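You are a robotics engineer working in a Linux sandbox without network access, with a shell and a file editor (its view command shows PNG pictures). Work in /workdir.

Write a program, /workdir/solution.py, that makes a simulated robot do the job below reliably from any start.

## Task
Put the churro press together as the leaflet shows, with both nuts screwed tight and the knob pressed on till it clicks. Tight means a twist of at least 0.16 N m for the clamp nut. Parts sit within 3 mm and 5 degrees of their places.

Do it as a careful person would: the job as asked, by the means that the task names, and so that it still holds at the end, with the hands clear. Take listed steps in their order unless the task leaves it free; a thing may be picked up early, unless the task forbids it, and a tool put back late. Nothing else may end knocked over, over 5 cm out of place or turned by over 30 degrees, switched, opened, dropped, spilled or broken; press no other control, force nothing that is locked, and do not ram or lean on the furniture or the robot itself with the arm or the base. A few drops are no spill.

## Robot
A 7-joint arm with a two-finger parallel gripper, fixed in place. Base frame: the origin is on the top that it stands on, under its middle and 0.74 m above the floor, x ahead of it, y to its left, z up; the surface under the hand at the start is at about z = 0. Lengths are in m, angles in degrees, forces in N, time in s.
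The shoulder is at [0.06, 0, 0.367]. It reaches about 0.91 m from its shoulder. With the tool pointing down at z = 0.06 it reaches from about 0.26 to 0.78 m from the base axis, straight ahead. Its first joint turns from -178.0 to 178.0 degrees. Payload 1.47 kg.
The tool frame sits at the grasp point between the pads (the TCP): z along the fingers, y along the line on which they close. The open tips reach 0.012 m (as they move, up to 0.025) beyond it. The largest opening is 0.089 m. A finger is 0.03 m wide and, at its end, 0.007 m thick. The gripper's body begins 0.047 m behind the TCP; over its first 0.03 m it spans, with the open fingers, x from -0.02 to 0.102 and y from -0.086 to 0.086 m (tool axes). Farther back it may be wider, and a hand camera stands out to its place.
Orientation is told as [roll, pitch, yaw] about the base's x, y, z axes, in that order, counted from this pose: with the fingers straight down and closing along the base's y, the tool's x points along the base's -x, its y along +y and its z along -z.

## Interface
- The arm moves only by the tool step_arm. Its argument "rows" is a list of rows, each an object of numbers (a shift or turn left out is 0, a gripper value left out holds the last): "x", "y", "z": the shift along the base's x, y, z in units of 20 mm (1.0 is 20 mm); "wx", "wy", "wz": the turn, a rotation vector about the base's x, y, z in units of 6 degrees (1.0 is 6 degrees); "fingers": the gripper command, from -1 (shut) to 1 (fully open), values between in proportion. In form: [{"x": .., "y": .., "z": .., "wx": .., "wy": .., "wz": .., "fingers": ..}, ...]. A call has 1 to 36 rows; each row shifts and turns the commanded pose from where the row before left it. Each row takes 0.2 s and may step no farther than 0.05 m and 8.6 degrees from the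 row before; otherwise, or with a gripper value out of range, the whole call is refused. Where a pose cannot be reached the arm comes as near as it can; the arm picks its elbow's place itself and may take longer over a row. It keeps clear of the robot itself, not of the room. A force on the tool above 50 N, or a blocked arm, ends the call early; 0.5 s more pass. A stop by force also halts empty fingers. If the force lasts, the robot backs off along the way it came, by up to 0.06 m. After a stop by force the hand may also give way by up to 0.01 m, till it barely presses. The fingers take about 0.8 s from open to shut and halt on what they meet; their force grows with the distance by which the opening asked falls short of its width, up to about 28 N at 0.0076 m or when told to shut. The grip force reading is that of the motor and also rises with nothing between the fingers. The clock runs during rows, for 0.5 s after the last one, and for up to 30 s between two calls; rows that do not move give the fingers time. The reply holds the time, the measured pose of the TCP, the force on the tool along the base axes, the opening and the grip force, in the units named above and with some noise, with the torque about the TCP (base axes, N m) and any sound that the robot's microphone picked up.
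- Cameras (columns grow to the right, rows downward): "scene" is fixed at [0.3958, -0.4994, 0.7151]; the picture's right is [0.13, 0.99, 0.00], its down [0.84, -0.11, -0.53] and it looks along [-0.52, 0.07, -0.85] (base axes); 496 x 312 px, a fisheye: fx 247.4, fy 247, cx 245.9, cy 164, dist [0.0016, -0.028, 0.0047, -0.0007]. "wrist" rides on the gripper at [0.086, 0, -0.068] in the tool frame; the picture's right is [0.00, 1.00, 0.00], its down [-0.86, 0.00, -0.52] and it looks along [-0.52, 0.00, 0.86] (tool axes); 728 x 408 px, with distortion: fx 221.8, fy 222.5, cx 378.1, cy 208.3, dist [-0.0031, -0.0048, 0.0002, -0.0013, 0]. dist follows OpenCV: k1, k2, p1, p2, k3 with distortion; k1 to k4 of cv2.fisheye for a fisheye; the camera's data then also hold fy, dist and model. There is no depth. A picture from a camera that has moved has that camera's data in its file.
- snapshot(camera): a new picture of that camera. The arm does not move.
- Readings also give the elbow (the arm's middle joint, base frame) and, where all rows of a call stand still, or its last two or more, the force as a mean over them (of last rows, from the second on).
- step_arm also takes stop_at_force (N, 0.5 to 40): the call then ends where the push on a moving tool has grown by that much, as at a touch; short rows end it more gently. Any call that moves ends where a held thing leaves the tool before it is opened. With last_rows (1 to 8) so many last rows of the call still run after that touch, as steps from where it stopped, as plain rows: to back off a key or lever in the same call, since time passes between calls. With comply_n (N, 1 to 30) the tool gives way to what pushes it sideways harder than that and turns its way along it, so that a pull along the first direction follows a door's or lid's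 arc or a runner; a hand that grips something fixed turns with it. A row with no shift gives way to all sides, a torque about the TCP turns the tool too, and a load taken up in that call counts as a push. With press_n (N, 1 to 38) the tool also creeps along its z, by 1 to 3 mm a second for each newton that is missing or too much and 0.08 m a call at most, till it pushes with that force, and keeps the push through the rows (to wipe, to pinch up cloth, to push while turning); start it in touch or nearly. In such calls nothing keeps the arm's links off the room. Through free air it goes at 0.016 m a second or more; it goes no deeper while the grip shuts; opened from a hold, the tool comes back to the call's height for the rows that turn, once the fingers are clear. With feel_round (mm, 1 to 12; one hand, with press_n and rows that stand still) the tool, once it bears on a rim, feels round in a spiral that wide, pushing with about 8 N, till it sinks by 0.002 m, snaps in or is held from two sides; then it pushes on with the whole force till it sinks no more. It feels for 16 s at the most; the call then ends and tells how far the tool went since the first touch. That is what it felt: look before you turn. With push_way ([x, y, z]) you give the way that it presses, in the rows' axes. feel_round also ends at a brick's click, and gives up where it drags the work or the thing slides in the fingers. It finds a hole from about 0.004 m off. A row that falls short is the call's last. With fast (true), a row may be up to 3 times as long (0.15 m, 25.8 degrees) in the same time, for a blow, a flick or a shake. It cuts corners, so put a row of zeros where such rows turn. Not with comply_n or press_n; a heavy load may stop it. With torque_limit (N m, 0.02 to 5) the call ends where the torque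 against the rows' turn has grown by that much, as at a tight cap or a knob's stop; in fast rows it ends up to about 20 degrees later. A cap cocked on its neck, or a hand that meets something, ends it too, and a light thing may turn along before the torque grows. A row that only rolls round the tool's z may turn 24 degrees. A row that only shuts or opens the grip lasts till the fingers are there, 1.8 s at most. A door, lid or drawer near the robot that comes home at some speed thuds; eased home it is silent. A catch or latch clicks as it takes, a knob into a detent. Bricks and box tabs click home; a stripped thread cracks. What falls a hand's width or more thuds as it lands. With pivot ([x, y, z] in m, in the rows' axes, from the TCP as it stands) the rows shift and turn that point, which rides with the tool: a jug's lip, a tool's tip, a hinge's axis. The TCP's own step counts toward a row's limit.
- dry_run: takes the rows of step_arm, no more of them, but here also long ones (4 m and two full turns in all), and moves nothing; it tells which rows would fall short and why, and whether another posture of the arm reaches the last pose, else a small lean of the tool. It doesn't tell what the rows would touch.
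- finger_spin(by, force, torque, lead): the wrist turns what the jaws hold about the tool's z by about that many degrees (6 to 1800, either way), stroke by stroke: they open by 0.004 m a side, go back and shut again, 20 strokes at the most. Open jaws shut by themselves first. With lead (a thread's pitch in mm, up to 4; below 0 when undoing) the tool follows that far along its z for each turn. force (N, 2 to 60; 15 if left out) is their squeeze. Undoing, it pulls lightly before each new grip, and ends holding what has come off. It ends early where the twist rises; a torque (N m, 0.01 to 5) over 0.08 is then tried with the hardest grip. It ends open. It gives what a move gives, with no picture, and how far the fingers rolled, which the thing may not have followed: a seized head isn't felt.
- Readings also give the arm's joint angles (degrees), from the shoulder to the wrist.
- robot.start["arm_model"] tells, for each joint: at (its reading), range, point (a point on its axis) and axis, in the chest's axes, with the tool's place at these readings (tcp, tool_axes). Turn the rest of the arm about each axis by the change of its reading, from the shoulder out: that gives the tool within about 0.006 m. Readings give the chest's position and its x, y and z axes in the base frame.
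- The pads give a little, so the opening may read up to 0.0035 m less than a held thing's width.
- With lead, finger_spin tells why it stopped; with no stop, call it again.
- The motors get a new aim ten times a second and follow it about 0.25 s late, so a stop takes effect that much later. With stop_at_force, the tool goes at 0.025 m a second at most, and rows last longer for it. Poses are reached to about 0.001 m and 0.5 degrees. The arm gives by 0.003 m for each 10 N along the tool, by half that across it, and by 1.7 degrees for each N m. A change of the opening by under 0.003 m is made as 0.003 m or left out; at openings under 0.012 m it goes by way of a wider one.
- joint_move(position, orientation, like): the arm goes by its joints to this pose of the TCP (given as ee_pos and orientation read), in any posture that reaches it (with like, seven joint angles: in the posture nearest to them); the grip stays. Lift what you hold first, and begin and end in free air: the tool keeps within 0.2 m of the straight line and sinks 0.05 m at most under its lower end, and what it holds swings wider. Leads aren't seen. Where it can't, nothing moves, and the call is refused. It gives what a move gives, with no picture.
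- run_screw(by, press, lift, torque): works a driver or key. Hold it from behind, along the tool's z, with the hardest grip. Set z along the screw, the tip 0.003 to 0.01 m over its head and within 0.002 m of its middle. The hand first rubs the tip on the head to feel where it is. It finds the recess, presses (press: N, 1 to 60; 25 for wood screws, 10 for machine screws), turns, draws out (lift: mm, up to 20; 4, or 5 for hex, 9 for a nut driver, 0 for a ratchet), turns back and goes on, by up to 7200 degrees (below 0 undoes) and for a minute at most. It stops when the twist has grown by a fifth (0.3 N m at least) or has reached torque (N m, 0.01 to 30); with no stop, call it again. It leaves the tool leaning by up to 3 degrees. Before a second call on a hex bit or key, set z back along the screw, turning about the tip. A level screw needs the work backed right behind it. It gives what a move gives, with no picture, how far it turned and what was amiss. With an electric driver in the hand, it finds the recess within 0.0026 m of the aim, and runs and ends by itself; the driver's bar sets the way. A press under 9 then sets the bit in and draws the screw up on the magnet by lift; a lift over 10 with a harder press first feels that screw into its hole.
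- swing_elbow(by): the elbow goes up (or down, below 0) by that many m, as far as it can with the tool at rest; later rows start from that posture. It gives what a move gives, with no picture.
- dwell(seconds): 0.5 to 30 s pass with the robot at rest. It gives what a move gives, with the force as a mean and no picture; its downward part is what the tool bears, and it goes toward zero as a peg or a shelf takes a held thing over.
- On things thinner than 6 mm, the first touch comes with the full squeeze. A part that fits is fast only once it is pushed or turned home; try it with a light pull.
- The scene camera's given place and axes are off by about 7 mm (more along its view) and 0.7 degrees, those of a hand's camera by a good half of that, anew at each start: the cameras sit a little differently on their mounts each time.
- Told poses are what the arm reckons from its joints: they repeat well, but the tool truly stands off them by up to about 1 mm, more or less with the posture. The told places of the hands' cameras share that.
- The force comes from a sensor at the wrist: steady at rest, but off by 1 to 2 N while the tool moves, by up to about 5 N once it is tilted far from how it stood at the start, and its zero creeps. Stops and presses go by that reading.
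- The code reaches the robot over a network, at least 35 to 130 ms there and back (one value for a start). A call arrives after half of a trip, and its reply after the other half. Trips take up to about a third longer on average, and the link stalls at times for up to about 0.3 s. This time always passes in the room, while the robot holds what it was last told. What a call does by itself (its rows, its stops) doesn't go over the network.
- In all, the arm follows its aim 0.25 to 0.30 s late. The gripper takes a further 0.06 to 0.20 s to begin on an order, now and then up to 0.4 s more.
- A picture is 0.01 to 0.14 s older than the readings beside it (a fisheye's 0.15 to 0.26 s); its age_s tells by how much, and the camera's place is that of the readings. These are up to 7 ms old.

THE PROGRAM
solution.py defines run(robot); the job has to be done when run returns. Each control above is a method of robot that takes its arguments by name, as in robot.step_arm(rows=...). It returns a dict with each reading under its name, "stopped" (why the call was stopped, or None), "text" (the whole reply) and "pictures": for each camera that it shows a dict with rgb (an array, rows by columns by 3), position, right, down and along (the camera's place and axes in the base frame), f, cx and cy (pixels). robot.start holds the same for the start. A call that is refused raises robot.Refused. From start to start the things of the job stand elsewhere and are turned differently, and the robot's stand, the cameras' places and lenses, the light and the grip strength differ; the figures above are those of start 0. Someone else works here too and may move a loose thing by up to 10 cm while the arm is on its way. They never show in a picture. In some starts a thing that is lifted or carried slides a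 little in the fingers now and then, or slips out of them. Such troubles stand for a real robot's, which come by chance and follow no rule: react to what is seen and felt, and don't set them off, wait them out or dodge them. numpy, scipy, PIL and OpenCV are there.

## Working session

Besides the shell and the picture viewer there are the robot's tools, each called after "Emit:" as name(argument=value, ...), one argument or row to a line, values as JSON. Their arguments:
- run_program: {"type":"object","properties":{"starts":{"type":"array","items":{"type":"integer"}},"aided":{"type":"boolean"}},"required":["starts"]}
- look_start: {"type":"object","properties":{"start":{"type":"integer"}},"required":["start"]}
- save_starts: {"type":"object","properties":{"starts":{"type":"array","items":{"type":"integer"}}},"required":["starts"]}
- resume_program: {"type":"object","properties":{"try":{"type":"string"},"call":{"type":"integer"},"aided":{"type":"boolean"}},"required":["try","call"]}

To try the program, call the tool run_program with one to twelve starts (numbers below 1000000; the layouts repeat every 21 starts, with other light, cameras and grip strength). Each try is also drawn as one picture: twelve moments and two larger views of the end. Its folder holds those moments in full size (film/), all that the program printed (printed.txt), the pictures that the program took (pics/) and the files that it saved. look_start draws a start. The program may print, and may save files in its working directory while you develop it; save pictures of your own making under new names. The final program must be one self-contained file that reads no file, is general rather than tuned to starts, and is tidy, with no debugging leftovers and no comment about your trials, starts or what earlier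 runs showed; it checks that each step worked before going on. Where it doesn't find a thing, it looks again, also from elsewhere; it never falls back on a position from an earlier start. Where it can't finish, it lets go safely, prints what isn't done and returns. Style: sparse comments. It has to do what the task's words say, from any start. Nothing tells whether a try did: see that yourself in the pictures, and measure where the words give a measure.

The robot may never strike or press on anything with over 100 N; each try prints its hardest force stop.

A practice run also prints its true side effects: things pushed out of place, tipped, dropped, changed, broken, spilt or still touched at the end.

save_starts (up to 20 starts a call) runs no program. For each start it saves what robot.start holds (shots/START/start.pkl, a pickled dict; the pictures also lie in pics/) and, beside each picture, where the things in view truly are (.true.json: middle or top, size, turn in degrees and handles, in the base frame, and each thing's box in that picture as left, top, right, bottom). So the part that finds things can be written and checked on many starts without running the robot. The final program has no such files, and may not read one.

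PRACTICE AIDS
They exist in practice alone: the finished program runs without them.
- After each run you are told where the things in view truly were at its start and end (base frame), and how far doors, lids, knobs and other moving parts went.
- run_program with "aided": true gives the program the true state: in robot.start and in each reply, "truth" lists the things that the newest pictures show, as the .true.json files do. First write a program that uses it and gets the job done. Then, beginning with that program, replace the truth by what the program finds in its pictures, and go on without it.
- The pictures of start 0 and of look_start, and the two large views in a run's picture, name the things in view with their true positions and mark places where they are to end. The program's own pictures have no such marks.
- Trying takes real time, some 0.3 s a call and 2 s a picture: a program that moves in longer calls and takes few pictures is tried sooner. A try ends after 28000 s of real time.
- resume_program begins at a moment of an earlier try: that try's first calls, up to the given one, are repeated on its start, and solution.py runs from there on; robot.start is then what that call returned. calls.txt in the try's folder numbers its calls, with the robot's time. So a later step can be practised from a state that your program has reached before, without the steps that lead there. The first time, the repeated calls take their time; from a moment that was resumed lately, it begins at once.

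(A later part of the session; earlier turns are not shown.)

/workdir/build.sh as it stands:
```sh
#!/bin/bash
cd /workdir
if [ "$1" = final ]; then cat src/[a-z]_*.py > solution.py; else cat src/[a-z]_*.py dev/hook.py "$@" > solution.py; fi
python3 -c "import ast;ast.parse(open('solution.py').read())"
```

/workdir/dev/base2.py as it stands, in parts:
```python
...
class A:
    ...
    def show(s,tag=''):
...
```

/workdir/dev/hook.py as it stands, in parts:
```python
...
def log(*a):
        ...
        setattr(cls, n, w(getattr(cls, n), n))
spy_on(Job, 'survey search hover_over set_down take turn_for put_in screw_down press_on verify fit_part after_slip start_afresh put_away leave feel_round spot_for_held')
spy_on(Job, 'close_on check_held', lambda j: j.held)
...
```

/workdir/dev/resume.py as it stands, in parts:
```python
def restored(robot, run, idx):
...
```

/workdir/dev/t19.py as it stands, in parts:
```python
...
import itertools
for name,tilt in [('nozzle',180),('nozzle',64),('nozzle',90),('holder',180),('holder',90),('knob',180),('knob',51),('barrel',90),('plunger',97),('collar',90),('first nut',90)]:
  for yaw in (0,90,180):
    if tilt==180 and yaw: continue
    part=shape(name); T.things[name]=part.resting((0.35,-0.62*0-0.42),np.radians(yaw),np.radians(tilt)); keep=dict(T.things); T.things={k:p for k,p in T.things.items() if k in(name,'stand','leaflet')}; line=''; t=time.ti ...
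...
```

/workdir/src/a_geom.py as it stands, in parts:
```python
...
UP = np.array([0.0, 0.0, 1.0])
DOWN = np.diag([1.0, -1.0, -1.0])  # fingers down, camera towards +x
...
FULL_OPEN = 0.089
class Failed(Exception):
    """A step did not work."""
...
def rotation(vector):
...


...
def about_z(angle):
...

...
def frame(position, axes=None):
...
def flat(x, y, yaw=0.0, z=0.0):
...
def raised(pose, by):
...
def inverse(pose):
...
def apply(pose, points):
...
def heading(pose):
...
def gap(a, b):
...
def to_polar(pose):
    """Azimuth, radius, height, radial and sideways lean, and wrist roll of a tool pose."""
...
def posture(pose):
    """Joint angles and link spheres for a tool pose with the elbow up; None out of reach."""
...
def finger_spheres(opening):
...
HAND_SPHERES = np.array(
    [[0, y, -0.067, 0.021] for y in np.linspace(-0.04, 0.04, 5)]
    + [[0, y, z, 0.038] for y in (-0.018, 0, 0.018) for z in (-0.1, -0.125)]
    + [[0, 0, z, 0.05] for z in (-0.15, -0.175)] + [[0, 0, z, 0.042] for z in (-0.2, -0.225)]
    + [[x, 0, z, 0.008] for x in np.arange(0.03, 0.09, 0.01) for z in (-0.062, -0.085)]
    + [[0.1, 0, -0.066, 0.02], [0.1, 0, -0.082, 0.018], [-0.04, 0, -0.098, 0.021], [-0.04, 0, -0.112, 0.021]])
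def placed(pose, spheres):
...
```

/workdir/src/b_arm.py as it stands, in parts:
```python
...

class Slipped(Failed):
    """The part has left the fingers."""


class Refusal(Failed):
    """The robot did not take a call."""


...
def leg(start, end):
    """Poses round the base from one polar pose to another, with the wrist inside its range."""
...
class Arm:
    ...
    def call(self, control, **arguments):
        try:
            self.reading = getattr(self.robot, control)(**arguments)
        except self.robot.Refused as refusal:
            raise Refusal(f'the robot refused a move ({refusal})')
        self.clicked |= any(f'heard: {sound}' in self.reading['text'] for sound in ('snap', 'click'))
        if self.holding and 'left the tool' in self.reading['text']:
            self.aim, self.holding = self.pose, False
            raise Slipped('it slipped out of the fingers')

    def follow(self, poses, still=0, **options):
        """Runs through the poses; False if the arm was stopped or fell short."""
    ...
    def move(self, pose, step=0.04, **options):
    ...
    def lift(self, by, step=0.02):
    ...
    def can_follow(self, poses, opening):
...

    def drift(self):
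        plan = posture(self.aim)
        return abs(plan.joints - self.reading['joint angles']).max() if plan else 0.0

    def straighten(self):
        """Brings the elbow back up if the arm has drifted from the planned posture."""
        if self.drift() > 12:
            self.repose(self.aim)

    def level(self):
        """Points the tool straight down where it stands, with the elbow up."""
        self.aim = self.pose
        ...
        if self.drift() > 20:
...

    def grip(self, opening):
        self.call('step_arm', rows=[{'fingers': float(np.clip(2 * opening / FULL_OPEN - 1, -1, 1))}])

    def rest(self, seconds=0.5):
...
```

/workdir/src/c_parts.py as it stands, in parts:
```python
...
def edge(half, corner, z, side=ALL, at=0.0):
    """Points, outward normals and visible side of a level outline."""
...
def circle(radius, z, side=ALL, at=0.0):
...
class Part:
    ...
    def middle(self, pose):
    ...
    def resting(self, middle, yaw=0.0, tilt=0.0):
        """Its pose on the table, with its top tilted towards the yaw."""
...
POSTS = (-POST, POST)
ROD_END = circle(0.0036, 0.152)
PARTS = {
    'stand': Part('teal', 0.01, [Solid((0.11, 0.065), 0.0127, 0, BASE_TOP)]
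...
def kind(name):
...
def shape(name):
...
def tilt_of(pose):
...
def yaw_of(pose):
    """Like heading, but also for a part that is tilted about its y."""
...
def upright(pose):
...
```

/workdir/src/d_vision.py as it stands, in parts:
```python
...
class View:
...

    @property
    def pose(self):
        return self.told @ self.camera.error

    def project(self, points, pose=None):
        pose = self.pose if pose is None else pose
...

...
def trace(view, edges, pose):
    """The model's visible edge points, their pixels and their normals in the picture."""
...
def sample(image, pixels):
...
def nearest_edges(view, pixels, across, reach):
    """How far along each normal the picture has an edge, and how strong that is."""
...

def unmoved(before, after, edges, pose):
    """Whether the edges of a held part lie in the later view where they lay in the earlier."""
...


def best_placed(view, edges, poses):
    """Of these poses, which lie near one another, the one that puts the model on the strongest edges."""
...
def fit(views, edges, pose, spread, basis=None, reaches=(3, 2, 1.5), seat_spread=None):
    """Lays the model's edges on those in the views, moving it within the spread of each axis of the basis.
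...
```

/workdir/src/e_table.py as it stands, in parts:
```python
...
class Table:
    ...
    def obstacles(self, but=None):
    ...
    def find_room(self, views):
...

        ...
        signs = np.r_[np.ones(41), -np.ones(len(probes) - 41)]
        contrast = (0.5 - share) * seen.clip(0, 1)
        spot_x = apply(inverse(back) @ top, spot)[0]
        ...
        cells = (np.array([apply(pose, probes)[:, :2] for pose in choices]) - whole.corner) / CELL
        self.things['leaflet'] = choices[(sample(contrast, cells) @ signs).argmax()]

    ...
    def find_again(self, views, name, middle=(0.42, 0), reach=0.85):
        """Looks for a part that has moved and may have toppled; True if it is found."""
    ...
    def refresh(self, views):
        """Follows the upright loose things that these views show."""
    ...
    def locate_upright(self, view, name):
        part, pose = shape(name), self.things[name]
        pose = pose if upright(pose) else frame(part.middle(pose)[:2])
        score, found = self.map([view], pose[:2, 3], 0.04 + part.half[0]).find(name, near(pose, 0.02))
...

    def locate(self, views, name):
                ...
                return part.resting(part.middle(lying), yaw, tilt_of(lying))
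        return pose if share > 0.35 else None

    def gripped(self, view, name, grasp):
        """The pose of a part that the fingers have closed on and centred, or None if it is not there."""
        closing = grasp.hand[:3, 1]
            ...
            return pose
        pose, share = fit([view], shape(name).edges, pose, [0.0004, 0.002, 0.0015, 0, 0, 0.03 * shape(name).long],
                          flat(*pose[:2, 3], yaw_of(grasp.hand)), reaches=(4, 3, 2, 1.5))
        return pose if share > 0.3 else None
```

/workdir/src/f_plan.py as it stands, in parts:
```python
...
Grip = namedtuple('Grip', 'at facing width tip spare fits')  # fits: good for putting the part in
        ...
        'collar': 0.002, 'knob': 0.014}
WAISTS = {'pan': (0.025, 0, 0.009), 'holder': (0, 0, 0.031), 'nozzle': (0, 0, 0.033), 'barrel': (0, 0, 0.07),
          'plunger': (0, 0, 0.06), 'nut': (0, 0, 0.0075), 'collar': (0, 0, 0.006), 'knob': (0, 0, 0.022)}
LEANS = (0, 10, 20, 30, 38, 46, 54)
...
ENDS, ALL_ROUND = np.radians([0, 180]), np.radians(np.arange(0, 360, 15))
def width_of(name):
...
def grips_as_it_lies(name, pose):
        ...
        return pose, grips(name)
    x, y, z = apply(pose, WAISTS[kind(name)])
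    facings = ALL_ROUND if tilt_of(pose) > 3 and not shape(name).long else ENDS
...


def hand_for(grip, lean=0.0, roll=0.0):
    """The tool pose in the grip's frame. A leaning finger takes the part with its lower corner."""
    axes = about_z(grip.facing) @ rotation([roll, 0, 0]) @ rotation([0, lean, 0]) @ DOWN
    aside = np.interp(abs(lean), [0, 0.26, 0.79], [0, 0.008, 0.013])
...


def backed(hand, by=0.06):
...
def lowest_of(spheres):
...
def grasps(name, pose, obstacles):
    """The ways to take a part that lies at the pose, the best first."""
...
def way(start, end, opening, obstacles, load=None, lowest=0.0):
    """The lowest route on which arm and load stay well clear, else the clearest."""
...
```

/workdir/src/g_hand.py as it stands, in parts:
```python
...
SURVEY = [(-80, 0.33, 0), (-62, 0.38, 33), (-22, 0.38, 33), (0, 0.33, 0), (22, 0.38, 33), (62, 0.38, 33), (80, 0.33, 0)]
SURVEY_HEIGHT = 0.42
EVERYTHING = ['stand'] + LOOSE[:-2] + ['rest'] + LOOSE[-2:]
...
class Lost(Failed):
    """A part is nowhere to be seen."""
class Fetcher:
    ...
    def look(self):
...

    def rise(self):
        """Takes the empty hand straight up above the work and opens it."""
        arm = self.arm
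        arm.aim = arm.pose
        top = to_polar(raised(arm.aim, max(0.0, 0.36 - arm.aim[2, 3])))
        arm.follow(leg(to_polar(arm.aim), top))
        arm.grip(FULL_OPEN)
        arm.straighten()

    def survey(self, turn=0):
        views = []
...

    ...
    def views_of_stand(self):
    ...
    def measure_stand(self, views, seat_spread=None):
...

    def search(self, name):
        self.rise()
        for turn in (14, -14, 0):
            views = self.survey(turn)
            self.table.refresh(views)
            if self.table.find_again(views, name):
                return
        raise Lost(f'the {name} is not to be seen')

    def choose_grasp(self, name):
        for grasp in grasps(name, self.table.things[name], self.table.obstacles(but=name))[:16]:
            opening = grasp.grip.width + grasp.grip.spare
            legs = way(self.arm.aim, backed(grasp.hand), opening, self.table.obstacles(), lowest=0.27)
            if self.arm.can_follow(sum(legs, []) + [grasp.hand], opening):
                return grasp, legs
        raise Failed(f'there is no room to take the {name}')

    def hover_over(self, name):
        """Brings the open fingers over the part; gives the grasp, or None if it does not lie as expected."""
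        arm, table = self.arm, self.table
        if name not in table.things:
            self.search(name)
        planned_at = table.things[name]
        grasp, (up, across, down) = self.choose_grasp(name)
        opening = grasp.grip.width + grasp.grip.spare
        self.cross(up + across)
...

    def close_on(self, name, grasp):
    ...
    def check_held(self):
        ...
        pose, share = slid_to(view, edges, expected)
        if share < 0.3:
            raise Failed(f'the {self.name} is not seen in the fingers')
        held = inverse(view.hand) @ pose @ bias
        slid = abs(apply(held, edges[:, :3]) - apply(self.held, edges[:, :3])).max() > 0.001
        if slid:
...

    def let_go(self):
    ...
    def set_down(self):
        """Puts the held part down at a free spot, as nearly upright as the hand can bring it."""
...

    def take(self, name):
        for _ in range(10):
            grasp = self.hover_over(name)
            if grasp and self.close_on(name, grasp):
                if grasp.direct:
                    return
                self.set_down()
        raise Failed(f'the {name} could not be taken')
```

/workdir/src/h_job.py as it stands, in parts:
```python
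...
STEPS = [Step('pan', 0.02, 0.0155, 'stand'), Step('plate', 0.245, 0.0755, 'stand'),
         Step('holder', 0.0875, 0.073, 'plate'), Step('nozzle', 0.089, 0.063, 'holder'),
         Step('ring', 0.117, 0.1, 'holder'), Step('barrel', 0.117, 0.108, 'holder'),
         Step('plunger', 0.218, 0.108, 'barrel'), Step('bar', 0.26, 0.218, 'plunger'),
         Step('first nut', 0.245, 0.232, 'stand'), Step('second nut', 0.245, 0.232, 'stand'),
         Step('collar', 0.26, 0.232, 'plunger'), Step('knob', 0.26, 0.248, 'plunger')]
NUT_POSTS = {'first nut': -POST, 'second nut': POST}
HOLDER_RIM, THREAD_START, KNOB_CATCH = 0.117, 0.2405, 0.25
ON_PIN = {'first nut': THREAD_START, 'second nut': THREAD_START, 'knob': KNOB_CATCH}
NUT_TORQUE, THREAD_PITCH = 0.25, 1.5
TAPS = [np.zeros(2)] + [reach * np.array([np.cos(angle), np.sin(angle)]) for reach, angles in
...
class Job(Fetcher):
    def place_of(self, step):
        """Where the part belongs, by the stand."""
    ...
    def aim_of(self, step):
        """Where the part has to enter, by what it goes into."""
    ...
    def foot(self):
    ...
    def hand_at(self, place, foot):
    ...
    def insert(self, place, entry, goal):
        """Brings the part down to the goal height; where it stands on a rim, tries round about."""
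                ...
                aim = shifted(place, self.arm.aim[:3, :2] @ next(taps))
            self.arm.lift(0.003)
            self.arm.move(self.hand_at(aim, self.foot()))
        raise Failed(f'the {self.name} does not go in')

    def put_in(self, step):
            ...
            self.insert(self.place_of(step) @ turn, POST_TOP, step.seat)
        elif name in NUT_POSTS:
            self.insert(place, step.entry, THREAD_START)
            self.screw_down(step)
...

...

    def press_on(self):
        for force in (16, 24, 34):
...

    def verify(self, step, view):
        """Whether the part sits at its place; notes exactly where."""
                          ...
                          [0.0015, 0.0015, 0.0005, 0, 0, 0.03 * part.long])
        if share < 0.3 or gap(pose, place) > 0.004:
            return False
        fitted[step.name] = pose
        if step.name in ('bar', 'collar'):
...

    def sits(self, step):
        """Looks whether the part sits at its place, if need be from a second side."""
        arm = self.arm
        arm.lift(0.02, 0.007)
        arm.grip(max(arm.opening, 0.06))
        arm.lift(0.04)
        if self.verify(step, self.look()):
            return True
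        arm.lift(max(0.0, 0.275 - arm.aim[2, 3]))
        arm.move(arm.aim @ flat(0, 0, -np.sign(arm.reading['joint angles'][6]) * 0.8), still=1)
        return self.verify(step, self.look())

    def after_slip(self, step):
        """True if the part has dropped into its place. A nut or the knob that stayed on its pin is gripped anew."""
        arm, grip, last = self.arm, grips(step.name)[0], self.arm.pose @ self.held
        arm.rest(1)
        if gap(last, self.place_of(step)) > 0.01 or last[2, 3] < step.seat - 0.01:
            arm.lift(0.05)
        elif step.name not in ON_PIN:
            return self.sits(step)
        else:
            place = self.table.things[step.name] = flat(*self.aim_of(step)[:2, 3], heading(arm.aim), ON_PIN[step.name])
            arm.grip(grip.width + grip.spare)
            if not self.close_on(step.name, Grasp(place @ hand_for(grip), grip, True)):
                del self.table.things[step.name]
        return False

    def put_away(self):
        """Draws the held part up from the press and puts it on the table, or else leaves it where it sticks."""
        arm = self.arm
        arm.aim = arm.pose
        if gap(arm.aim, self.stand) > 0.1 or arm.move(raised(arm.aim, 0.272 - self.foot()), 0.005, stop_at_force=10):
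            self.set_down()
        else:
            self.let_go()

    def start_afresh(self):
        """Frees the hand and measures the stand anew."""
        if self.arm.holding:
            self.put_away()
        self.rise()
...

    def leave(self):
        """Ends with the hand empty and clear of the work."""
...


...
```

View /workdir/dev/m.png

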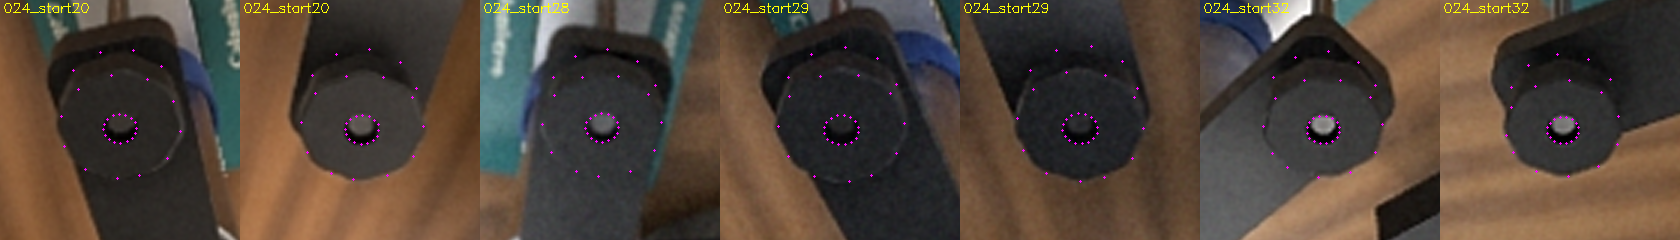

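```bash
cd /workdir; python3 - <<'E'
def sub(f,a,b,c=1):
    s=open(f).read(); assert a in s,(f,a); open(f,'w').write(s.replace(a,b,c))
def cut(f,a,b,new=''):
    s=open(f).read(); i=s.index(a); j=s.index(b,i) if b else len(s); open(f,'w').write(s[:i]+new+s[j:])
# arm
cut('src/b_arm.py','class Slipped','class Refusal')
sub('src/b_arm.py',"raise Slipped('it slipped out of the fingers')","raise Failed('the part slipped out of the fingers')")
cut('src/b_arm.py','    def level(','    def grip(')
sub('src/b_arm.py','''    def drift(self):
        plan = posture(self.aim)
        return abs(plan.joints - self.reading['joint angles']).max() if plan else 0.0
''','''    @property
    def drifted(self):
        plan = posture(self.aim)
        return plan is not None and abs(plan.joints - self.reading['joint angles']).max() > 12
''')
sub('src/b_arm.py','if self.drift() > 12:','if self.drifted:')
# vision
sub('src/d_vision.py','''def unmoved(''','''def contrast(view, edges, pose):
    """How strongly most of these edges show."""
    _, pixels, across = trace(view, edges, pose)
    return np.median(nearest_edges(view, pixels, across, 1.5)[1]) if len(pixels) else 0.0


def unmoved(''')
sub('src/c_parts.py','''ROD_END = circle(0.0036, 0.152)
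''','''ROD_END, PAN_MOUTH = circle(0.0036, 0.152), edge((0.0422, 0.0252), 0.0052, 0.017)
''')
sub('src/e_table.py',"pose = pose if upright(pose) else frame(part.middle(pose)[:2])","pose = pose if upright(pose) else flat(*part.middle(pose)[:2], yaw_of(pose))")
sub('src/e_table.py','''        return pose if share > 0.35 else None

''','''        if share < 0.35:
            return None
        if name == 'pan' and contrast(views[-1], PAN_MOUTH, pose) < 3.5:
            return part.resting(pose[:2, 3], yaw_of(pose), np.pi)
        return pose

''')
sub('src/e_table.py',"        contrast = (0.5 - share) * seen.clip(0, 1)","        covered = (0.5 - share) * seen.clip(0, 1)")
sub('src/e_table.py',"(sample(contrast, cells) @ signs)","(sample(covered, cells) @ signs)")
sub('src/e_table.py','''        pose, share = fit([view], shape(name).edges, pose, [0.0004, 0.002, 0.0015, 0, 0, 0.03 * shape(name).long],
                          flat(*pose[:2, 3], yaw_of(grasp.hand)), reaches=(4, 3, 2, 1.5))
        return pose if share > 0.3 else None''','''        found, share = fit([view], shape(name).edges, pose, [0.0004, 0.002, 0.0015, 0, 0, 0.03 * shape(name).long],
                           flat(*pose[:2, 3], yaw_of(grasp.hand)), reaches=(4, 3, 2, 1.5))
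        return found if share > 0.3 else None if shape(name).long else pose''')
sub('src/e_table.py','''"""The pose of a part that the fingers have closed on and centred, or None if it is not there."""''','''"""The pose of a part that the fingers have closed on and centred; None for a long one not seen there."""''')
# plan
sub('src/f_plan.py',"WAISTS = {'pan': (0.025, 0, 0.009), 'holder': (0, 0, 0.031), 'nozzle': (0, 0, 0.033), 'barrel': (0, 0, 0.07),\n          'plunger': (0, 0, 0.06), 'nut': (0, 0, 0.0075), 'collar': (0, 0, 0.006), 'knob': (0, 0, 0.022)}",
"WAISTS = {'pan': 0.009, 'holder': 0.031, 'nozzle': 0.033, 'barrel': 0.07, 'plunger': 0.06, 'nut': 0.0075,\n          'collar': 0.006, 'knob': 0.022}")
cut('src/f_plan.py',"    x, y, z = apply(pose, WAISTS","\n\ndef hand_for",'''    x, y, z = apply(pose, UP * WAISTS[kind(name)])
    spots, facings = ((-0.028, 0.028), ENDS) if shape(name).long else ([0], ALL_ROUND if tilt_of(pose) > 3 else ENDS)
    return flat(x, y, yaw_of(pose)), [Grip((along, 0), a, width_of(name), z - 0.009, 0.018, False)
                                      for along in spots for a in facings]
''')
# hand
cut('src/g_hand.py','    def rise(','    def survey(','''    def rise(self):
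        """Takes the empty hand up above the work, opens it and brings the elbow up."""
        arm = self.arm
        arm.aim = arm.pose
        arm.lift(np.clip(SAFE_HEIGHT - arm.aim[2, 3], 0, 0.05), 0.012)
        arm.follow(leg(to_polar(arm.aim), to_polar(raised(arm.aim, max(0.0, SAFE_HEIGHT - arm.aim[2, 3])))))
        arm.grip(FULL_OPEN)
        arm.straighten()

''')
sub('src/g_hand.py','SURVEY_HEIGHT = 0.42','SURVEY_HEIGHT, SAFE_HEIGHT = 0.42, 0.38')
cut('src/g_hand.py','    def search(','    def hover_over(','''    def search(self, name):
        self.rise()
        for turn in (14, -14, 0):
            views = self.survey(turn)
            self.table.refresh(views)
            if self.table.find_again(views, name):
                return True
        return False

    def choose_grasp(self, name, missed):
        """The best grasp that the arm can reach, unlike those that have missed."""
        choices = grasps(name, self.table.things[name], self.table.obstacles(but=name))
        choices.sort(key=lambda grasp: sum(np.linalg.norm(grasp.hand - hand) < 0.5 for hand in missed))
        for grasp in choices[:16]:
            opening = grasp.grip.width + grasp.grip.spare
            legs = way(self.arm.aim, backed(grasp.hand), opening, self.table.obstacles(), lowest=0.27)
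            if self.arm.can_follow(sum(legs, []) + [grasp.hand], opening):
                return grasp, legs
        raise Failed(f'there is no room to take the {name}')

''')
sub('src/g_hand.py','def hover_over(self, name):','def hover_over(self, name, missed):')
sub('src/g_hand.py','''        if name not in table.things:
            self.search(name)
        planned_at = table.things[name]
        grasp, (up, across, down) = self.choose_grasp(name)
''','''        if name not in table.things and not self.search(name):
            raise Lost(f'the {name} is not to be seen')
        if arm.drifted:
            self.rise()
        planned_at = table.things[name]
        grasp, (up, across, down) = self.choose_grasp(name, missed)
''')
sub('src/g_hand.py','''        if share < 0.3:
            raise Failed(f'the {self.name} is not seen in the fingers')
        held = inverse(view.hand) @ pose @ bias
        slid = abs(''','''        held = inverse(view.hand) @ pose @ bias
        slid = share > 0.3 and abs(''')
cut('src/g_hand.py','    def take(',None,'''    def take(self, name):
        missed = []
        for _ in range(9):
            grasp = self.hover_over(name, missed[1:])
            if grasp is None:
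                continue
            if not self.close_on(name, grasp):
                missed.append(grasp.hand)
            elif grasp.direct:
                return
            else:
                self.set_down()
        raise Failed(f'the {name} could not be taken')
''')
# job
f='src/h_job.py'
sub(f,"ON_PIN = {'first nut': THREAD_START, 'second nut': THREAD_START, 'knob': KNOB_CATCH}\n","ON_PIN = {'first nut': THREAD_START, 'second nut': THREAD_START, 'knob': KNOB_CATCH}\n")
sub(f,'''            self.arm.lift(0.003)
            self.arm.move(self.hand_at(aim, self.foot()))
''','''            self.arm.move(raised(self.arm.aim, 0.003), still=1)
            if self.name in NUT_POSTS and self.arm.reading['ft_force'][2] < -4:  # the thread holds it
                return
            self.arm.move(self.hand_at(aim, self.foot()))
''')
cut(f,"        elif name in NUT_POSTS:\n            self.insert","    def press_on(",'''        else:
            self.insert(place, step.entry, ON_PIN.get(name, step.seat))
        self.finish(step)

    def finish(self, step):
        if step.name in NUT_POSTS:
            return self.screw_down(step)
        if step.name == 'knob':
            self.press_on()
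        self.arm.lift(0.0005)
        self.let_go()

    def is_down(self, step):
        """Whether the nut is seen nearer its seat than the start of the thread."""
        heights = [raised(self.aim_of(step), up) for up in np.arange(-0.002, 0.014, 0.0005)]
        return best_placed(self.look(), shape(step.name).edges, heights)[2, 3] < (step.seat + THREAD_START) / 2

    def screw_down(self, step):
        arm, turned = self.arm, 0
        arm.holding = False
        top, travel = arm.pose[:3, 3], max(self.foot() - step.seat, 0.0)
        for _ in range(7):
            arm.call('finger_spin', by=SPIN, force=15, torque=NUT_TORQUE, lead=THREAD_PITCH)
            arm.aim = arm.pose
            if 'rose to the torque' not in arm.reading['text']:
                turned += SPIN
            elif turned >= 3 * SPIN or self.is_down(step):
                return
            else:
                arm.call('finger_spin', by=-SPIN, force=25, lead=-THREAD_PITCH)
                arm.aim, turned = arm.pose, max(turned - SPIN, 0)
                self.let_go()
            sunk = min(turned / 360 * THREAD_PITCH / 1000, travel)
            arm.move(frame(top - UP * sunk, about_z(heading(arm.aim)) @ DOWN))
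        raise Failed(f'the {step.name} does not screw down')

''')
sub(f,"NUT_TORQUE, THREAD_PITCH = 0.25, 1.5","NUT_TORQUE, THREAD_PITCH, SPIN = 0.25, 1.5, 600")
sub(f,'''        if share < 0.3 or gap(pose, place) > 0.004:
            return False
''','''        if share < 0.3 or gap(pose, place) > 0.004 or step.name == 'plunger' and contrast(view, edges, pose) < 5:
            return False
''')
cut(f,'    def sits(','    def leave(','''    def sits(self, step):
        """Draws back and looks whether the part sits at its place, if need be from a second side."""
        arm = self.arm
        arm.lift(0.02, 0.007)
        arm.grip(max(arm.opening, 0.06))
        rise = step.seat + 0.06 - self.foot()
        arm.move(raised(arm.aim, rise), 0.02, **({} if rise > 0 else {'stop_at_force': 3}))
        if self.verify(step, self.look()):
            return True
        arm.lift(max(0.0, 0.275 - arm.aim[2, 3]))
        arm.move(arm.aim @ flat(0, 0, -np.sign(arm.reading['joint angles'][6]) * 0.8), still=1)
        return self.verify(step, self.look())

    def regrip(self, step):
        """Closes the fingers anew where a nut or the knob sits on its pin; True if it is there."""
        arm = self.arm
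        place = flat(*self.aim_of(step)[:2, 3], heading(arm.aim), (ON_PIN[step.name] + step.seat) / 2)
        hand = place @ hand_for(self.grip._replace(facing=0))
        self.let_go()
        arm.move(raised(hand, max(arm.aim[2, 3] - hand[2, 3], 0.003)), 0.004)
        if arm.move(hand, 0.004, still=1, stop_at_force=4):
            arm.grip(self.grip.width - 0.012)
            if abs(arm.opening - self.grip.width) < 0.004:
                self.held, arm.holding = inverse(hand) @ place, True
                return True
            self.let_go()
        return False

    def put_away(self):
        """Draws the held part up from the press and puts it on the table, or else leaves it where it sticks."""
        arm = self.arm
        arm.aim = arm.pose
        if gap(arm.aim, self.stand) > 0.1 or arm.move(raised(arm.aim, 0.272 - self.foot()), 0.005, stop_at_force=6):
            self.set_down()
        else:
            self.let_go()

    def follow_stand(self):
        before, fitted = self.stand, self.table.fitted
        self.rise()
        self.measure_stand(self.views_of_stand())
        for name in fitted:
            fitted[name] = self.stand @ inverse(before) @ fitted[name]

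    def mend(self, step):
        """Gets over a slip or a setback; True if the part then sits at its place."""
        arm = self.arm
        arm.rest(1)
        if arm.holding:
            self.put_away()
        if step.name in self.table.things:
            self.follow_stand()
            return False
        if self.name != step.name or gap(arm.pose @ self.held, self.place_of(step)) > 0.01:
            return False
        if step.name in ON_PIN:
            if not self.regrip(step):
                return False
            self.finish(step)
        return self.sits(step)

    def fit_part(self, step):
        trouble = None
        for _ in range(7):
            try:
                if trouble and self.mend(step):
                    return
                self.take(step.name)
                self.put_in(step)
                if self.sits(step):
                    return
                if not self.search(step.name):
                    print(f'The {step.name} was felt to go in and lies nowhere else, but is not seen at its place.')
                    self.table.fitted[step.name] = self.aim_of(step)
                    return
                trouble = Failed(f'the {step.name} does not stay at its place')
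            except Lost:
                raise
            except Failed as failure:
                trouble = failure
        raise trouble

''')
sub('dev/hook.py',"after_slip start_afresh","mend regrip is_down follow_stand")
E
grep -n "Slipped\|level()\|drift()" src/*.py; cat >> dev/t19.py <<'E'
E
sed -i "s/for name,tilt in \[('nozzle',180)/for name,tilt in [('pan',180),('nozzle',180)/; s/if tilt==180 and yaw: continue/if tilt==180 and yaw and name!='pan': continue/" dev/t19.py; cd dev; python3 t19.py | head -24; cd ..; ./build.sh; grep -n '^47\b\|^ *47\b' runs/024_start22/calls.txt | cut -c1-100
```

```text
pan 180 0  | lean -30->70 (k0) tilt 80 fall 0.0 0.2s
pan 180 90  | lean -30->70 (k0) tilt 80 fall 0.0 0.2s
pan 180 180  | lean -30->70 (k0) tilt 80 fall -0.0 0.2s
nozzle 180 0  | lean -30->62 (k0) tilt 88 fall 0.0 | lean -30->60 (k0) tilt 0 fall -0.0 1.1s
nozzle 64 0  | lean 0->64 (k0) tilt 0 fall -0.0 0.0s
nozzle 64 90  | lean 0->64 (k0) tilt 0 fall -0.0 0.1s
nozzle 64 180  | lean 0->64 (k0) tilt 0 fall -0.0 0.0s
nozzle 90 0  | lean -30->60 (k0) tilt 0 fall -0.0 0.1s
nozzle 90 90  | lean -10->62 (k0) tilt 18 fall -0.0 0.1s
nozzle 90 180  | lean -20->60 (k0) tilt 10 fall -0.0 0.1s
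holder 180 0  | lean -30->62 (k0) tilt 88 fall 0.0 | lean -30->60 (k0) tilt 0 fall -0.0 1.0s
holder 90 0  | lean -30->60 (k0) tilt 0 fall -0.0 0.1s
holder 90 90  | lean -10->62 (k0) tilt 18 fall 0.0 0.1s
holder 90 180  | lean -20->60 (k0) tilt 10 fall -0.0 0.1s
knob 180 0  | lean -30->58 (k0) tilt 92 fall 0.0 | lean -30->60 (k0) tilt 0 fall 0.0 1.0s
knob 51 0  | lean 0->51 (k0) tilt 0 fall -0.0 0.0s
knob 51 90  | lean 0->51 (k0) tilt 0 fall -0.0 0.1s
knob 51 180  | lean 0->51 (k0) tilt 0 fall -0.0 0.0s
barrel 90 0  | lean -20->70 (k0) tilt 0 fall -0.0 0.1s
barrel 90 90  | lean -10->70 (k0) tilt 10 fall 0.0 0.1s
barrel 90 180  | lean -20->70 (k0) tilt 0 fall -0.0 0.1s
plunger 97 0  | lean -30->67 (k0) tilt 0 fall -0.0 0.1s
plunger 97 90  | lean -10->70 (k0) tilt 17 fall -0.0 0.1s
plunger 97 180  | lean -20->68 (k0) tilt 9 fall -0.0 0.1s
47:47 98.8 s step_arm
```

```bash
cd /workdir; cat > dev/t_go.py <<'E'
@guarded
def run(robot):
    j = restored(robot, '024_start22', 13)
    for step in STEPS[:1]: j.fit_part(step)
    keep = settings
    def tipped(name, pose, hand, opening, want):
        held = inverse(hand) @ pose
        turned = frame([0], rotation(-hand[:3, 1] * want) @ hand[:3, :3])
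        if turned[2, 0] < 0: turned = frame([0], rotation(hand[:3, 1] * want) @ hand[:3, :3])
        foot = apply(turned @ held, shape(name).points)[:, 2].min()
        fall = max(0, foot - lowest_of(placed(turned, finger_spheres(round(opening, 3)))), foot + 0.008 - lowest_of(placed(turned, HAND_SPHERES)))
        return [(0, raised(turned, fall - foot))]
    for name in ['nozzle', 'holder', 'knob', 'barrel', 'plunger', 'collar', 'first nut']:
        try:
            j.take(name)
            globals()['settings'] = lambda *a: tipped(*a, np.radians(62)); j.set_down(); globals()['settings'] = keep
            j.arm.rest(2); j.look(); log('TOPPLED', name)
            j.take(name); j.set_down(); log('DONE', name)
        except Failed as e:
            globals()['settings'] = keep
            log('FAILED', e); j.leave()
    j.survey(14)
E
./build.sh dev/resume.py dev/t_go.py
```

```text
(no output)
```

Emit:
resume_program(
  try="024_start22",
  call=49,
  aided=true,
)

```text
start 22: the program ran to its end; ended at 280 s after 121 calls; force stops 2, the hardest at 58 N; side effects: churro pan is still touched; picture: runs/025_start22/film.png
truly, at the start (base frame, m): press stand middle [0.408, 0.029, 0.122], turned -133.0 degrees; drip pan middle [0.614, 0.191, 0.009], turned -36.0 degrees; bridge plate middle [0.513, 0.293, 0.006], turned -120.0 degrees; nozzle holder middle [0.835, 0.238, 0.022], turned 62.0 degrees; star nozzle middle [0.585, 0.011, 0.019], turned 16.0 degrees; seal ring middle [0.712, 0.222, 0.004], turned 109.0 degrees; dough barrel middle [0.5, -0.144, 0.055], turned -133.0 degrees; dough plunger middle [0.465, -0.248, 0.076], turned 97.0 degrees; guide bar middle [0.181, -0.282, 0.007], turned 111.0 degrees; stop collar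 middle [0.481, -0.047, 0.006], turned -51.0 degrees; clamp nut middle [0.762, 0.366, 0.008], turned -61.0 degrees; clamp nut middle [0.227, -0.016, 0.008], turned 56.0 degrees; palm knob middle [0.317, -0.184, 0.017], turned -81.0 degrees; nozzle rest middle [0.668, 0.095, 0.016], turned 45.0 degrees; churro press leaflet middle [0.8, -0.037, 0.133], turned -135.0 degrees
truly, at the end (base frame, m): press stand middle [0.381, 0.013, 0.122], turned -92.0 degrees; drip pan middle [0.257, 0.221, 0.046], turned -105.0 degrees; bridge plate middle [0.513, 0.293, 0.006], turned -120.0 degrees; nozzle holder middle [0.835, 0.238, 0.022], turned 62.0 degrees; star nozzle middle [0.585, 0.011, 0.019], turned 16.0 degrees; seal ring middle [0.712, 0.222, 0.004], turned 109.0 degrees; dough barrel middle [0.5, -0.144, 0.055], turned -133.0 degrees; dough plunger middle [0.465, -0.248, 0.076], turned 97.0 degrees; guide bar middle [0.181, -0.282, 0.007], turned 111.0 degrees; stop collar middle [0.481, -0.047, 0.006], turned -51.0 degrees; clamp nut middle [0.227, -0.016, 0.008], turned 56.0 degrees; palm knob middle [0.317, -0.184, 0.017], turned -81.0 degrees
<run_path>.Failed: the arm did not get where it should
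```

```bash
cd /workdir; grep -vE ' dry every|^  fit|picture' runs/025_start22/log.txt | sed -n '/> close_on/,$p' | sed -E 's/ M \[[^]]*\]//; s/ \(\([^)]*\) [^)]*\)//; s/; the commanded pose is now the measured one//' | cut -c1-260 | head -50
```

```text
> close_on pan (<662.1 55.5 28.4 h-106.5 t150.0> False)
   #37 step_ 1 t 153.3 [0.6684, 0.077, 0.0671] [-0.2, -30.1, -106.4] F [-0.6, 0.0, -0.1] op 0.0744 0.0 J [15, 62, 2, 65, -28, 72, -44] 
   #38 step_ 13 4 t 156.5 [0.6626, 0.0557, 0.0292] [0.5, -29.8, -106.8] F [0.1, -0.4, 0.0] op 0.0744 0.0 J [13, 64, 1, 69, -29, 66, -43] 
   #39 step_ 1 t 157.8 [0.662, 0.0549, 0.0292] [0.6, -29.9, -106.8] F [0.1, -0.5, 0.2] op 0.0559 27.8 J [13, 64, 1, 69, -29, 66, -43] 
   #41 step_ 5 t 159.6 [0.6623, 0.0552, 0.0734] [0.3, -29.9, -106.6] F [0.0, -0.2, -0.5] op 0.0559 27.3 J [13, 59, 2, 71, -29, 69, -44] 
< close_on True <-19.3 -0.1 24.0 h179.8 t29.8>
> set_down
> spot_for_held
< spot_for_held <552.0 188.0 70.7 h180.0 t110.0>
   #44 step_ 17 t 164.9 [0.4841, 0.1051, 0.1001] [36.6, 19.2, -140.6] F [0.2, -1.3, -0.4] op 0.0559 27.5 J [54, 23, -33, 140, -107, 20, 96] 
   REFUSED joint_move it found no way there; nothing moved
   #45 step_ 12 t 168.1 [0.5516, 0.1881, 0.1006] [0.0, 70.0, 179.6] F [-0.1, -0.7, -1.0] op 0.0559 27.8 J [35, 34, -2, 137, -145, 62, 175] 
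   REFUSED joint_move it found no way there; nothing moved
   #46 step_ 2 t 169.5 [0.5519, 0.188, 0.0966] [0.1, 70.0, 179.7] F [-0.5, -0.7, -0.5] op 0.0444 0.0 J [35, 35, -2, 136, -145, 62, 176] ['stop 2: the held thing left the tool']
! set_down Failed the part slipped out of the fingers
! take Failed the part slipped out of the fingers
> mend pan
   #47 dwell 1 t 171.1 [0.5519, 0.188, 0.0966] [0.1, 70.0, 179.7] F [-0.5, -0.7, -0.5] op 0.0444 0.2 J [35, 35, -2, 136, -145, 62, 176] 
< mend False
> take pan
> hover_over pan ()
> search pan
   #48 step_ 5 t 172.8 [0.5518, 0.1873, 0.1466] [0.1, 70.0, 179.7] F [-0.3, -1.0, 0.2] op 0.0444 0.0 J [34, 25, -2, 140, -144, 57, 171] 
   #49 step_ 6 t 174.6 [0.5517, 0.1882, 0.3802] [0.2, 69.9, 179.8] F [-0.7, -0.9, -0.4] op 0.0444 0.1 J [30, -12, -3, 140, -121, 30, 134] 
   #50 step_ 1 t 176.1 [0.5521, 0.1879, 0.3803] [0.0, 70.0, 179.6] F [-0.7, -0.9, -0.5] op 0.0888 0.1 J [30, -12, -4, 140, -121, 30, 134] 
   #51 joint t 180.4 [0.5518, 0.1878, 0.38] [0.1, 70.0, 179.9] F [-0.6, -0.6, -0.7] op 0.0888 0.1 J [42, 6, 2, 143, 58, -50, -28] 
> survey 14
   #52 step_ 16 t 184.3 [0.3155, 0.2581, 0.4208] [20.8, 42.9, -126.4] F [0.0, -1.3, 0.2] op 0.0888 0.2 J [76, -26, -1, 138, 129, -47, -122] 
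   #53 joint t 188.4 [0.3162, 0.2583, 0.4197] [20.6, 42.9, -126.8] F [-1.0, -0.5, -0.5] op 0.0888 0.0 J [52, -54, 1, 161, -35, 35, 30] 
   #54 step_ 14 t 191.9 [0.0996, 0.335, 0.4198] [8.4, 6.0, -63.7] F [-0.1, -0.4, -0.3] op 0.0888 0.1 J [95, -36, -7, 136, -9, 71, -24] 
   #55 step_ 6 t 193.7 [0.0372, 0.3293, 0.4201] [-0.2, 0.0, -44.1] F [-0.5, -0.3, -0.2] op 0.0888 0.0 J [102, -29, -7, 129, -3, 80, -39] 
   #57 step_ 9 t 196.3 [0.1519, 0.3687, 0.4197] [23.3, 23.9, -57.1] F [-0.5, -0.7, -0.6] op 0.0888 0.1 J [89, -45, -11, 151, -14, 41, -31] 
   #58 joint t 197.5 [0.1517, 0.3686, 0.4202] [23.2, 23.9, -57.1] F [-0.3, -0.9, -0.6] op 0.0888 0.1 J [75, -44, 0, 152, 1, 40, -42] 
   #60 step_ 9 t 200.1 [0.3673, 0.2232, 0.4196] [23.3, 23.9, -97.1] F [-0.8, -0.9, -0.4] op 0.0888 0.0 J [46, -45, -8, 152, -11, 40, -34] 
   #62 step_ 10 t 202.8 [0.38, 0.08, 0.4204] [-0.1, 0.0, -124.1] F [-0.4, -0.6, -0.4] op 0.0888 0.0 J [37, -31, -18, 129, -9, 81, -33] 
   #63 joint t 204.1 [0.3802, 0.0797, 0.4195] [-0.1, -0.1, -124.0] F [-0.5, -0.8, -0.4] op 0.0888 0.0 J [14, -29, 0, 129, 0, 80, -42] 
   #65 step_ 10 t 206.9 [0.4354, -0.053, 0.4199] [23.4, 24.0, -140.8] F [-1.0, -0.5, -0.6] op 0.0888 0.0 J [0, -45, -7, 152, -9, 40, -36] 
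   #67 step_ 9 t 209.5 [0.3142, -0.2826, 0.4205] [23.4, 23.8, 179.1] F [-0.1, -0.6, -0.3] op 0.0888 0.1 J [-28, -46, -16, 151, -21, 43, -26] 
   #68 joint t 210.8 [0.3142, -0.282, 0.4195] [23.4, 23.7, 179.1] F [-0.4, -0.2, -0.1] op 0.0888 0.0 J [-48, -44, 0, 152, 0, 40, -42] 
   #70 step_ 9 t 213.3 [0.1941, -0.3011, 0.4199] [0.2, 0.0, 155.9] F [-0.4, -0.5, -0.2] op 0.0888 0.0 J [-57, -30, -7, 129, -4, 80, -38] 
< survey (v12 v13 v14 v15 v16 v17 v18)
< search True
   #73 step_ 14 t 220.3 [0.5241, -0.0518, 0.3263] [0.1, -0.3, 169.3] F [-0.2, -0.1, -0.1] op 0.0888 0.1 J [-30, 0, 24, 117, 0, 63, 4] 
   #74 joint t 221.7 [0.5243, -0.0524, 0.3268] [0.0, -0.2, 169.4] F [-0.2, -0.7, -0.4] op 0.0888 0.0 J [-30, 0, 24, 117, 0, 63, 4] 
   #75 step_ 8 t 224.1 [0.5517, 0.2127, 0.2796] [0.2, 0.0, 175.8] F [-0.3, -0.3, -0.3] op 0.0888 0.0 J [-7, 18, 34, 106, -11, 60, 36] 
   #76 joint t 225.7 [0.5516, 0.2124, 0.28] [0.1, -0.1, 175.8] F [-0.6, -0.1, -0.3] op 0.0888 0.1 J [24, 15, 0, 106, 0, 59, 28] 
   #78 step_ 1 t 228.2 [0.5517, 0.2123, 0.2797] [0.1, -0.2, 175.8] F [-0.7, -0.2, -0.3] op 0.0211 0.1 J [24, 15, 0, 106, 0, 59, 28] 
   #79 step_ 6 t 230.0 [0.5516, 0.2124, 0.0915] [0.2, -0.2, 175.8] F [-0.4, -0.3, -0.8] op 0.0211 0.1 J [23, 34, 0, 113, 0, 34, 28] 
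> locate (v19 v20) pan
< locate <548.6 186.5 0.0 h174.9 t0.0>
```

View /workdir/runs/025_start22/film.png

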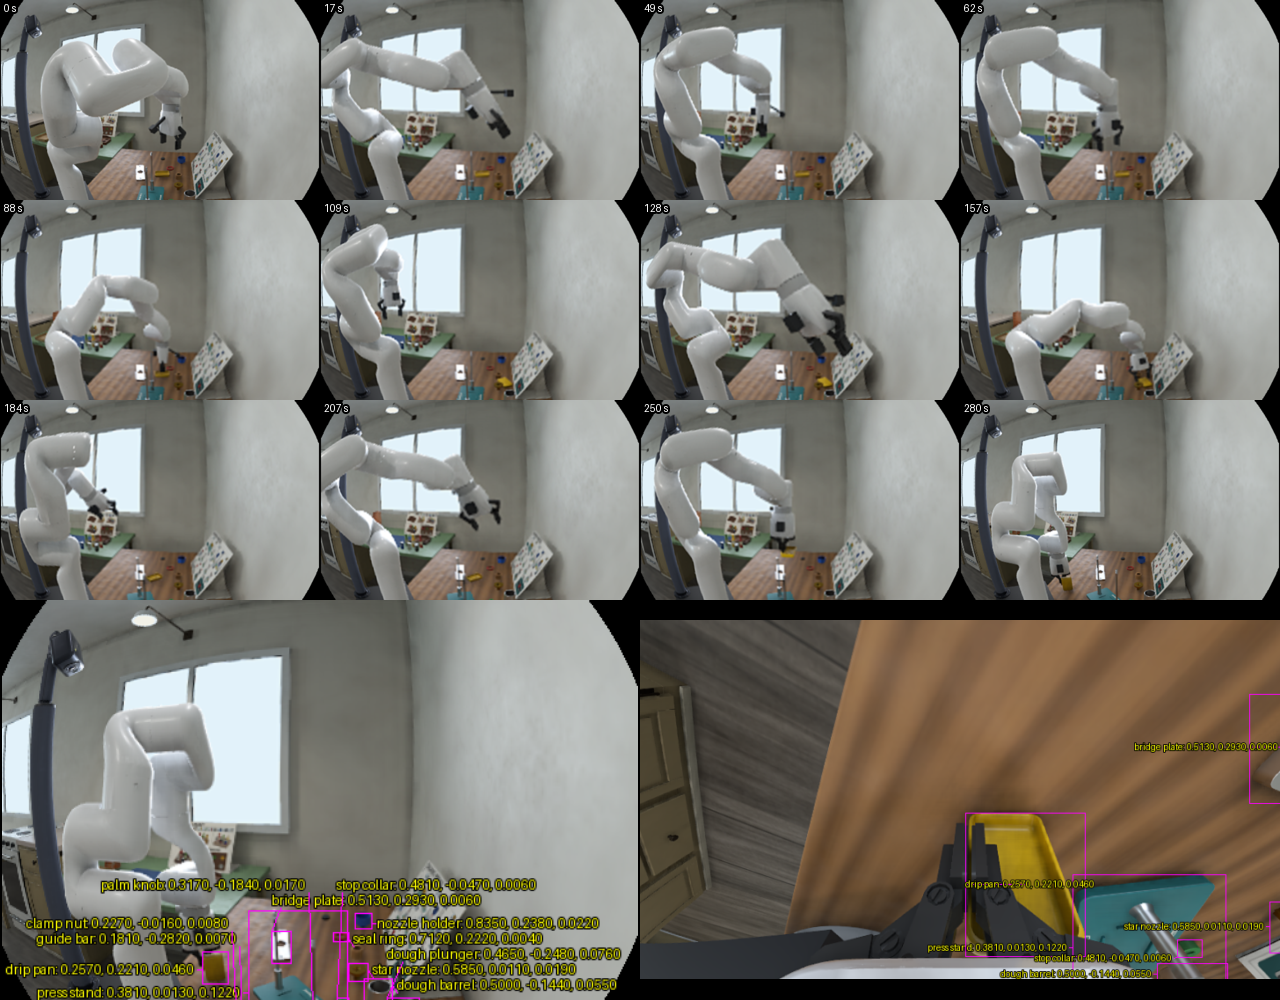

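```bash
cd /workdir; grep -vE ' dry every|^  fit|picture' runs/025_start22/log.txt | sed -n '/< locate <548/,$p' | sed -E 's/ M \[[^]]*\]//; s/ \(\([^)]*\) [^)]*\)//; s/; the commanded pose is now the measured one//' | cut -c1-330 | head -52
```

```text
< locate <548.6 186.5 0.0 h174.9 t0.0>
< hover_over (<551.0 212.9 31.7 h174.9 t180.0> True)
> close_on pan (<551.0 212.9 31.7 h174.9 t180.0> True)
   #81 step_ 1 t 231.1 [0.5507, 0.2128, 0.0763] [0.1, -0.1, 175.1] F [-0.9, -0.7, -0.4] op 0.0211 0.1 J [24, 36, 0, 113, 0, 32, 28] 
   #82 step_ 13 4 t 234.3 [0.5511, 0.2126, 0.032] [-0.3, 0.1, 174.6] F [-0.8, -0.3, -0.2] op 0.0211 0.0 J [23, 42, 0, 111, 0, 26, 29] 
   #83 step_ 1 t 235.6 [0.5511, 0.2126, 0.032] [-0.3, 0.1, 174.6] F [-0.8, -0.3, -0.1] op 0.0029 25.1 J [23, 42, 0, 111, 0, 26, 29] 
   #85 step_ 5 t 237.4 [0.5505, 0.213, 0.077] [-0.3, 0.1, 174.6] F [-0.4, -0.4, -0.6] op 0.0029 24.4 J [23, 36, 0, 113, 0, 31, 29] 
< close_on True <0.5 26.5 31.0 h-0.0 t179.6>
< take None
> put_in pan
> turn_for pan
< turn_for 3.142
   #87 step_ 14 t 241.2 [0.4393, 0.0847, 0.3306] [-0.4, 0.0, -148.1] F [-0.1, -0.3, -0.6] op 0.0029 25.3 J [17, -15, -4, 132, -1, 63, -19] 
   #88 step_ 4 t 242.6 [0.3873, 0.0466, 0.3303] [-0.4, 0.3, -132.7] F [-0.6, -0.6, -0.3] op 0.0029 24.9 J [17, -28, -8, 142, -4, 65, -36] 
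   #89 step_ 8 t 244.2 [0.3874, 0.0472, 0.2169] [-1.0, -0.2, -132.6] F [-0.9, -0.2, -0.7] op 0.0029 24.0 J [17, -16, -10, 153, -3, 44, -37] ['stops so far: 1, the hardest at 50 N', 'stop 5: the force on the tool passed its limit at 50 N (the readings are from after the stop)']
! put_in Failed the arm did not get where it should
> mend pan
   #90 dwell 1 t 245.8 [0.3876, 0.0472, 0.2173] [-0.9, -0.2, -132.6] F [-0.8, -0.2, -0.7] op 0.0029 25.1 J [17, -16, -10, 153, -3, 44, -37] ['stops so far: 1, the hardest at 50 N']
> put_away
   #91 step_ 18 6 t 250.0 [0.3874, 0.0472, 0.3038] [-0.9, -0.2, -132.6] F [-0.4, -0.5, -0.9] op 0.0029 24.5 J [17, -26, -8, 145, -3, 61, -36] ['stops so far: 1, the hardest at 50 N']
> set_down
> spot_for_held
< spot_for_held <288.6 184.5 31.2 h-105.8 t179.6>
   #94 step_ 9 t 252.5 [0.3903, 0.0936, 0.2724] [2.3, 1.9, -124.6] F [2.6, -2.5, 1.0] op 0.0032 25.3 J [21, -23, -5, 150, -3, 50, -37] ['stops so far: 2, the hardest at 58 N', 'stop 4: the force on the tool passed its limit at 58 N (the readings are from after the stop)']
! set_down Failed the arm met something on its way
! put_away Failed the arm met something on its way
! mend Failed the arm met something on its way
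> mend pan
   #95 dwell 1 t 254.1 [0.39, 0.0927, 0.2713] [1.9, 1.7, -124.6] F [-0.3, -0.7, -0.9] op 0.0029 24.8 J [21, -23, -5, 149, -3, 51, -37] ['stops so far: 2, the hardest at 58 N']
> put_away
   #96 step_ 7 6 t 256.1 [0.3904, 0.0931, 0.3029] [1.9, 1.7, -124.6] F [-0.7, -0.3, -0.7] op 0.0029 24.8 J [21, -25, -5, 146, -3, 57, -37] ['stops so far: 2, the hardest at 58 N']
> set_down
> spot_for_held
< spot_for_held <288.5 184.3 31.2 h-105.3 t179.6>
   #99 step_ 8 t 258.9 [0.2885, 0.1844, 0.1004] [-0.5, 0.2, -105.2] F [-0.7, -0.5, -0.7] op 0.0032 24.5 J [33, 1, 6, 165, 2, 15, -38] ['stops so far: 2, the hardest at 58 N']
   #100 step_ 3 t 260.1 [0.2931, 0.1883, 0.0658] [0.1, 0.3, -105.3] F [-1.7, 1.3, 23.6] op 0.0029 24.8 J [36, 11, 2, 163, -3, 6, -34] ['stops so far: 2, the hardest at 58 N']
! set_down Failed the arm did not get where it should
! put_away Failed the arm did not get where it should
! mend Failed the arm did not get where it should
> mend pan
   #101 dwell 1 t 261.7 [0.2933, 0.1882, 0.0657] [0.1, 0.3, -105.2] F [-1.3, 0.6, 23.6] op 0.0029 24.7 J [36, 11, 2, 162, -3, 6, -34] ['stops so far: 2, the hardest at 58 N']
> put_away
> set_down
> spot_for_held
< spot_for_held <271.9 205.2 31.2 h-104.1 t179.6>
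   #104 step_ 6 t 263.8 [0.2675, 0.2015, 0.0905] [-0.8, -0.3, -104.3] F [-0.5, -0.5, -0.5] op 0.0029 24.6 J [35, 3, 9, 165, 0, 13, -32] ['stops so far: 2, the hardest at 58 N']
   #105 step_ 3 t 265.0 [0.2716, 0.2055, 0.1001] [-0.6, 0.2, -103.8] F [0.2, -0.6, -0.7] op 0.0029 25.0 J [35, 1, 10, 164, 2, 15, -34] ['stops so far: 2, the hardest at 58 N']
   #106 step_ 3 t 266.3 [0.2732, 0.2074, 0.0645] [-0.2, -0.3, -103.9] F [-4.5, -0.8, 23.0] op 0.0032 24.3 J [38, 12, 4, 162, -7, 6, -27] ['stops so far: 2, the hardest at 58 N']
! set_down Failed the arm did not get where it should
! put_away Failed the arm did not get where it should
! mend Failed the arm did not get where it should
> mend pan
```

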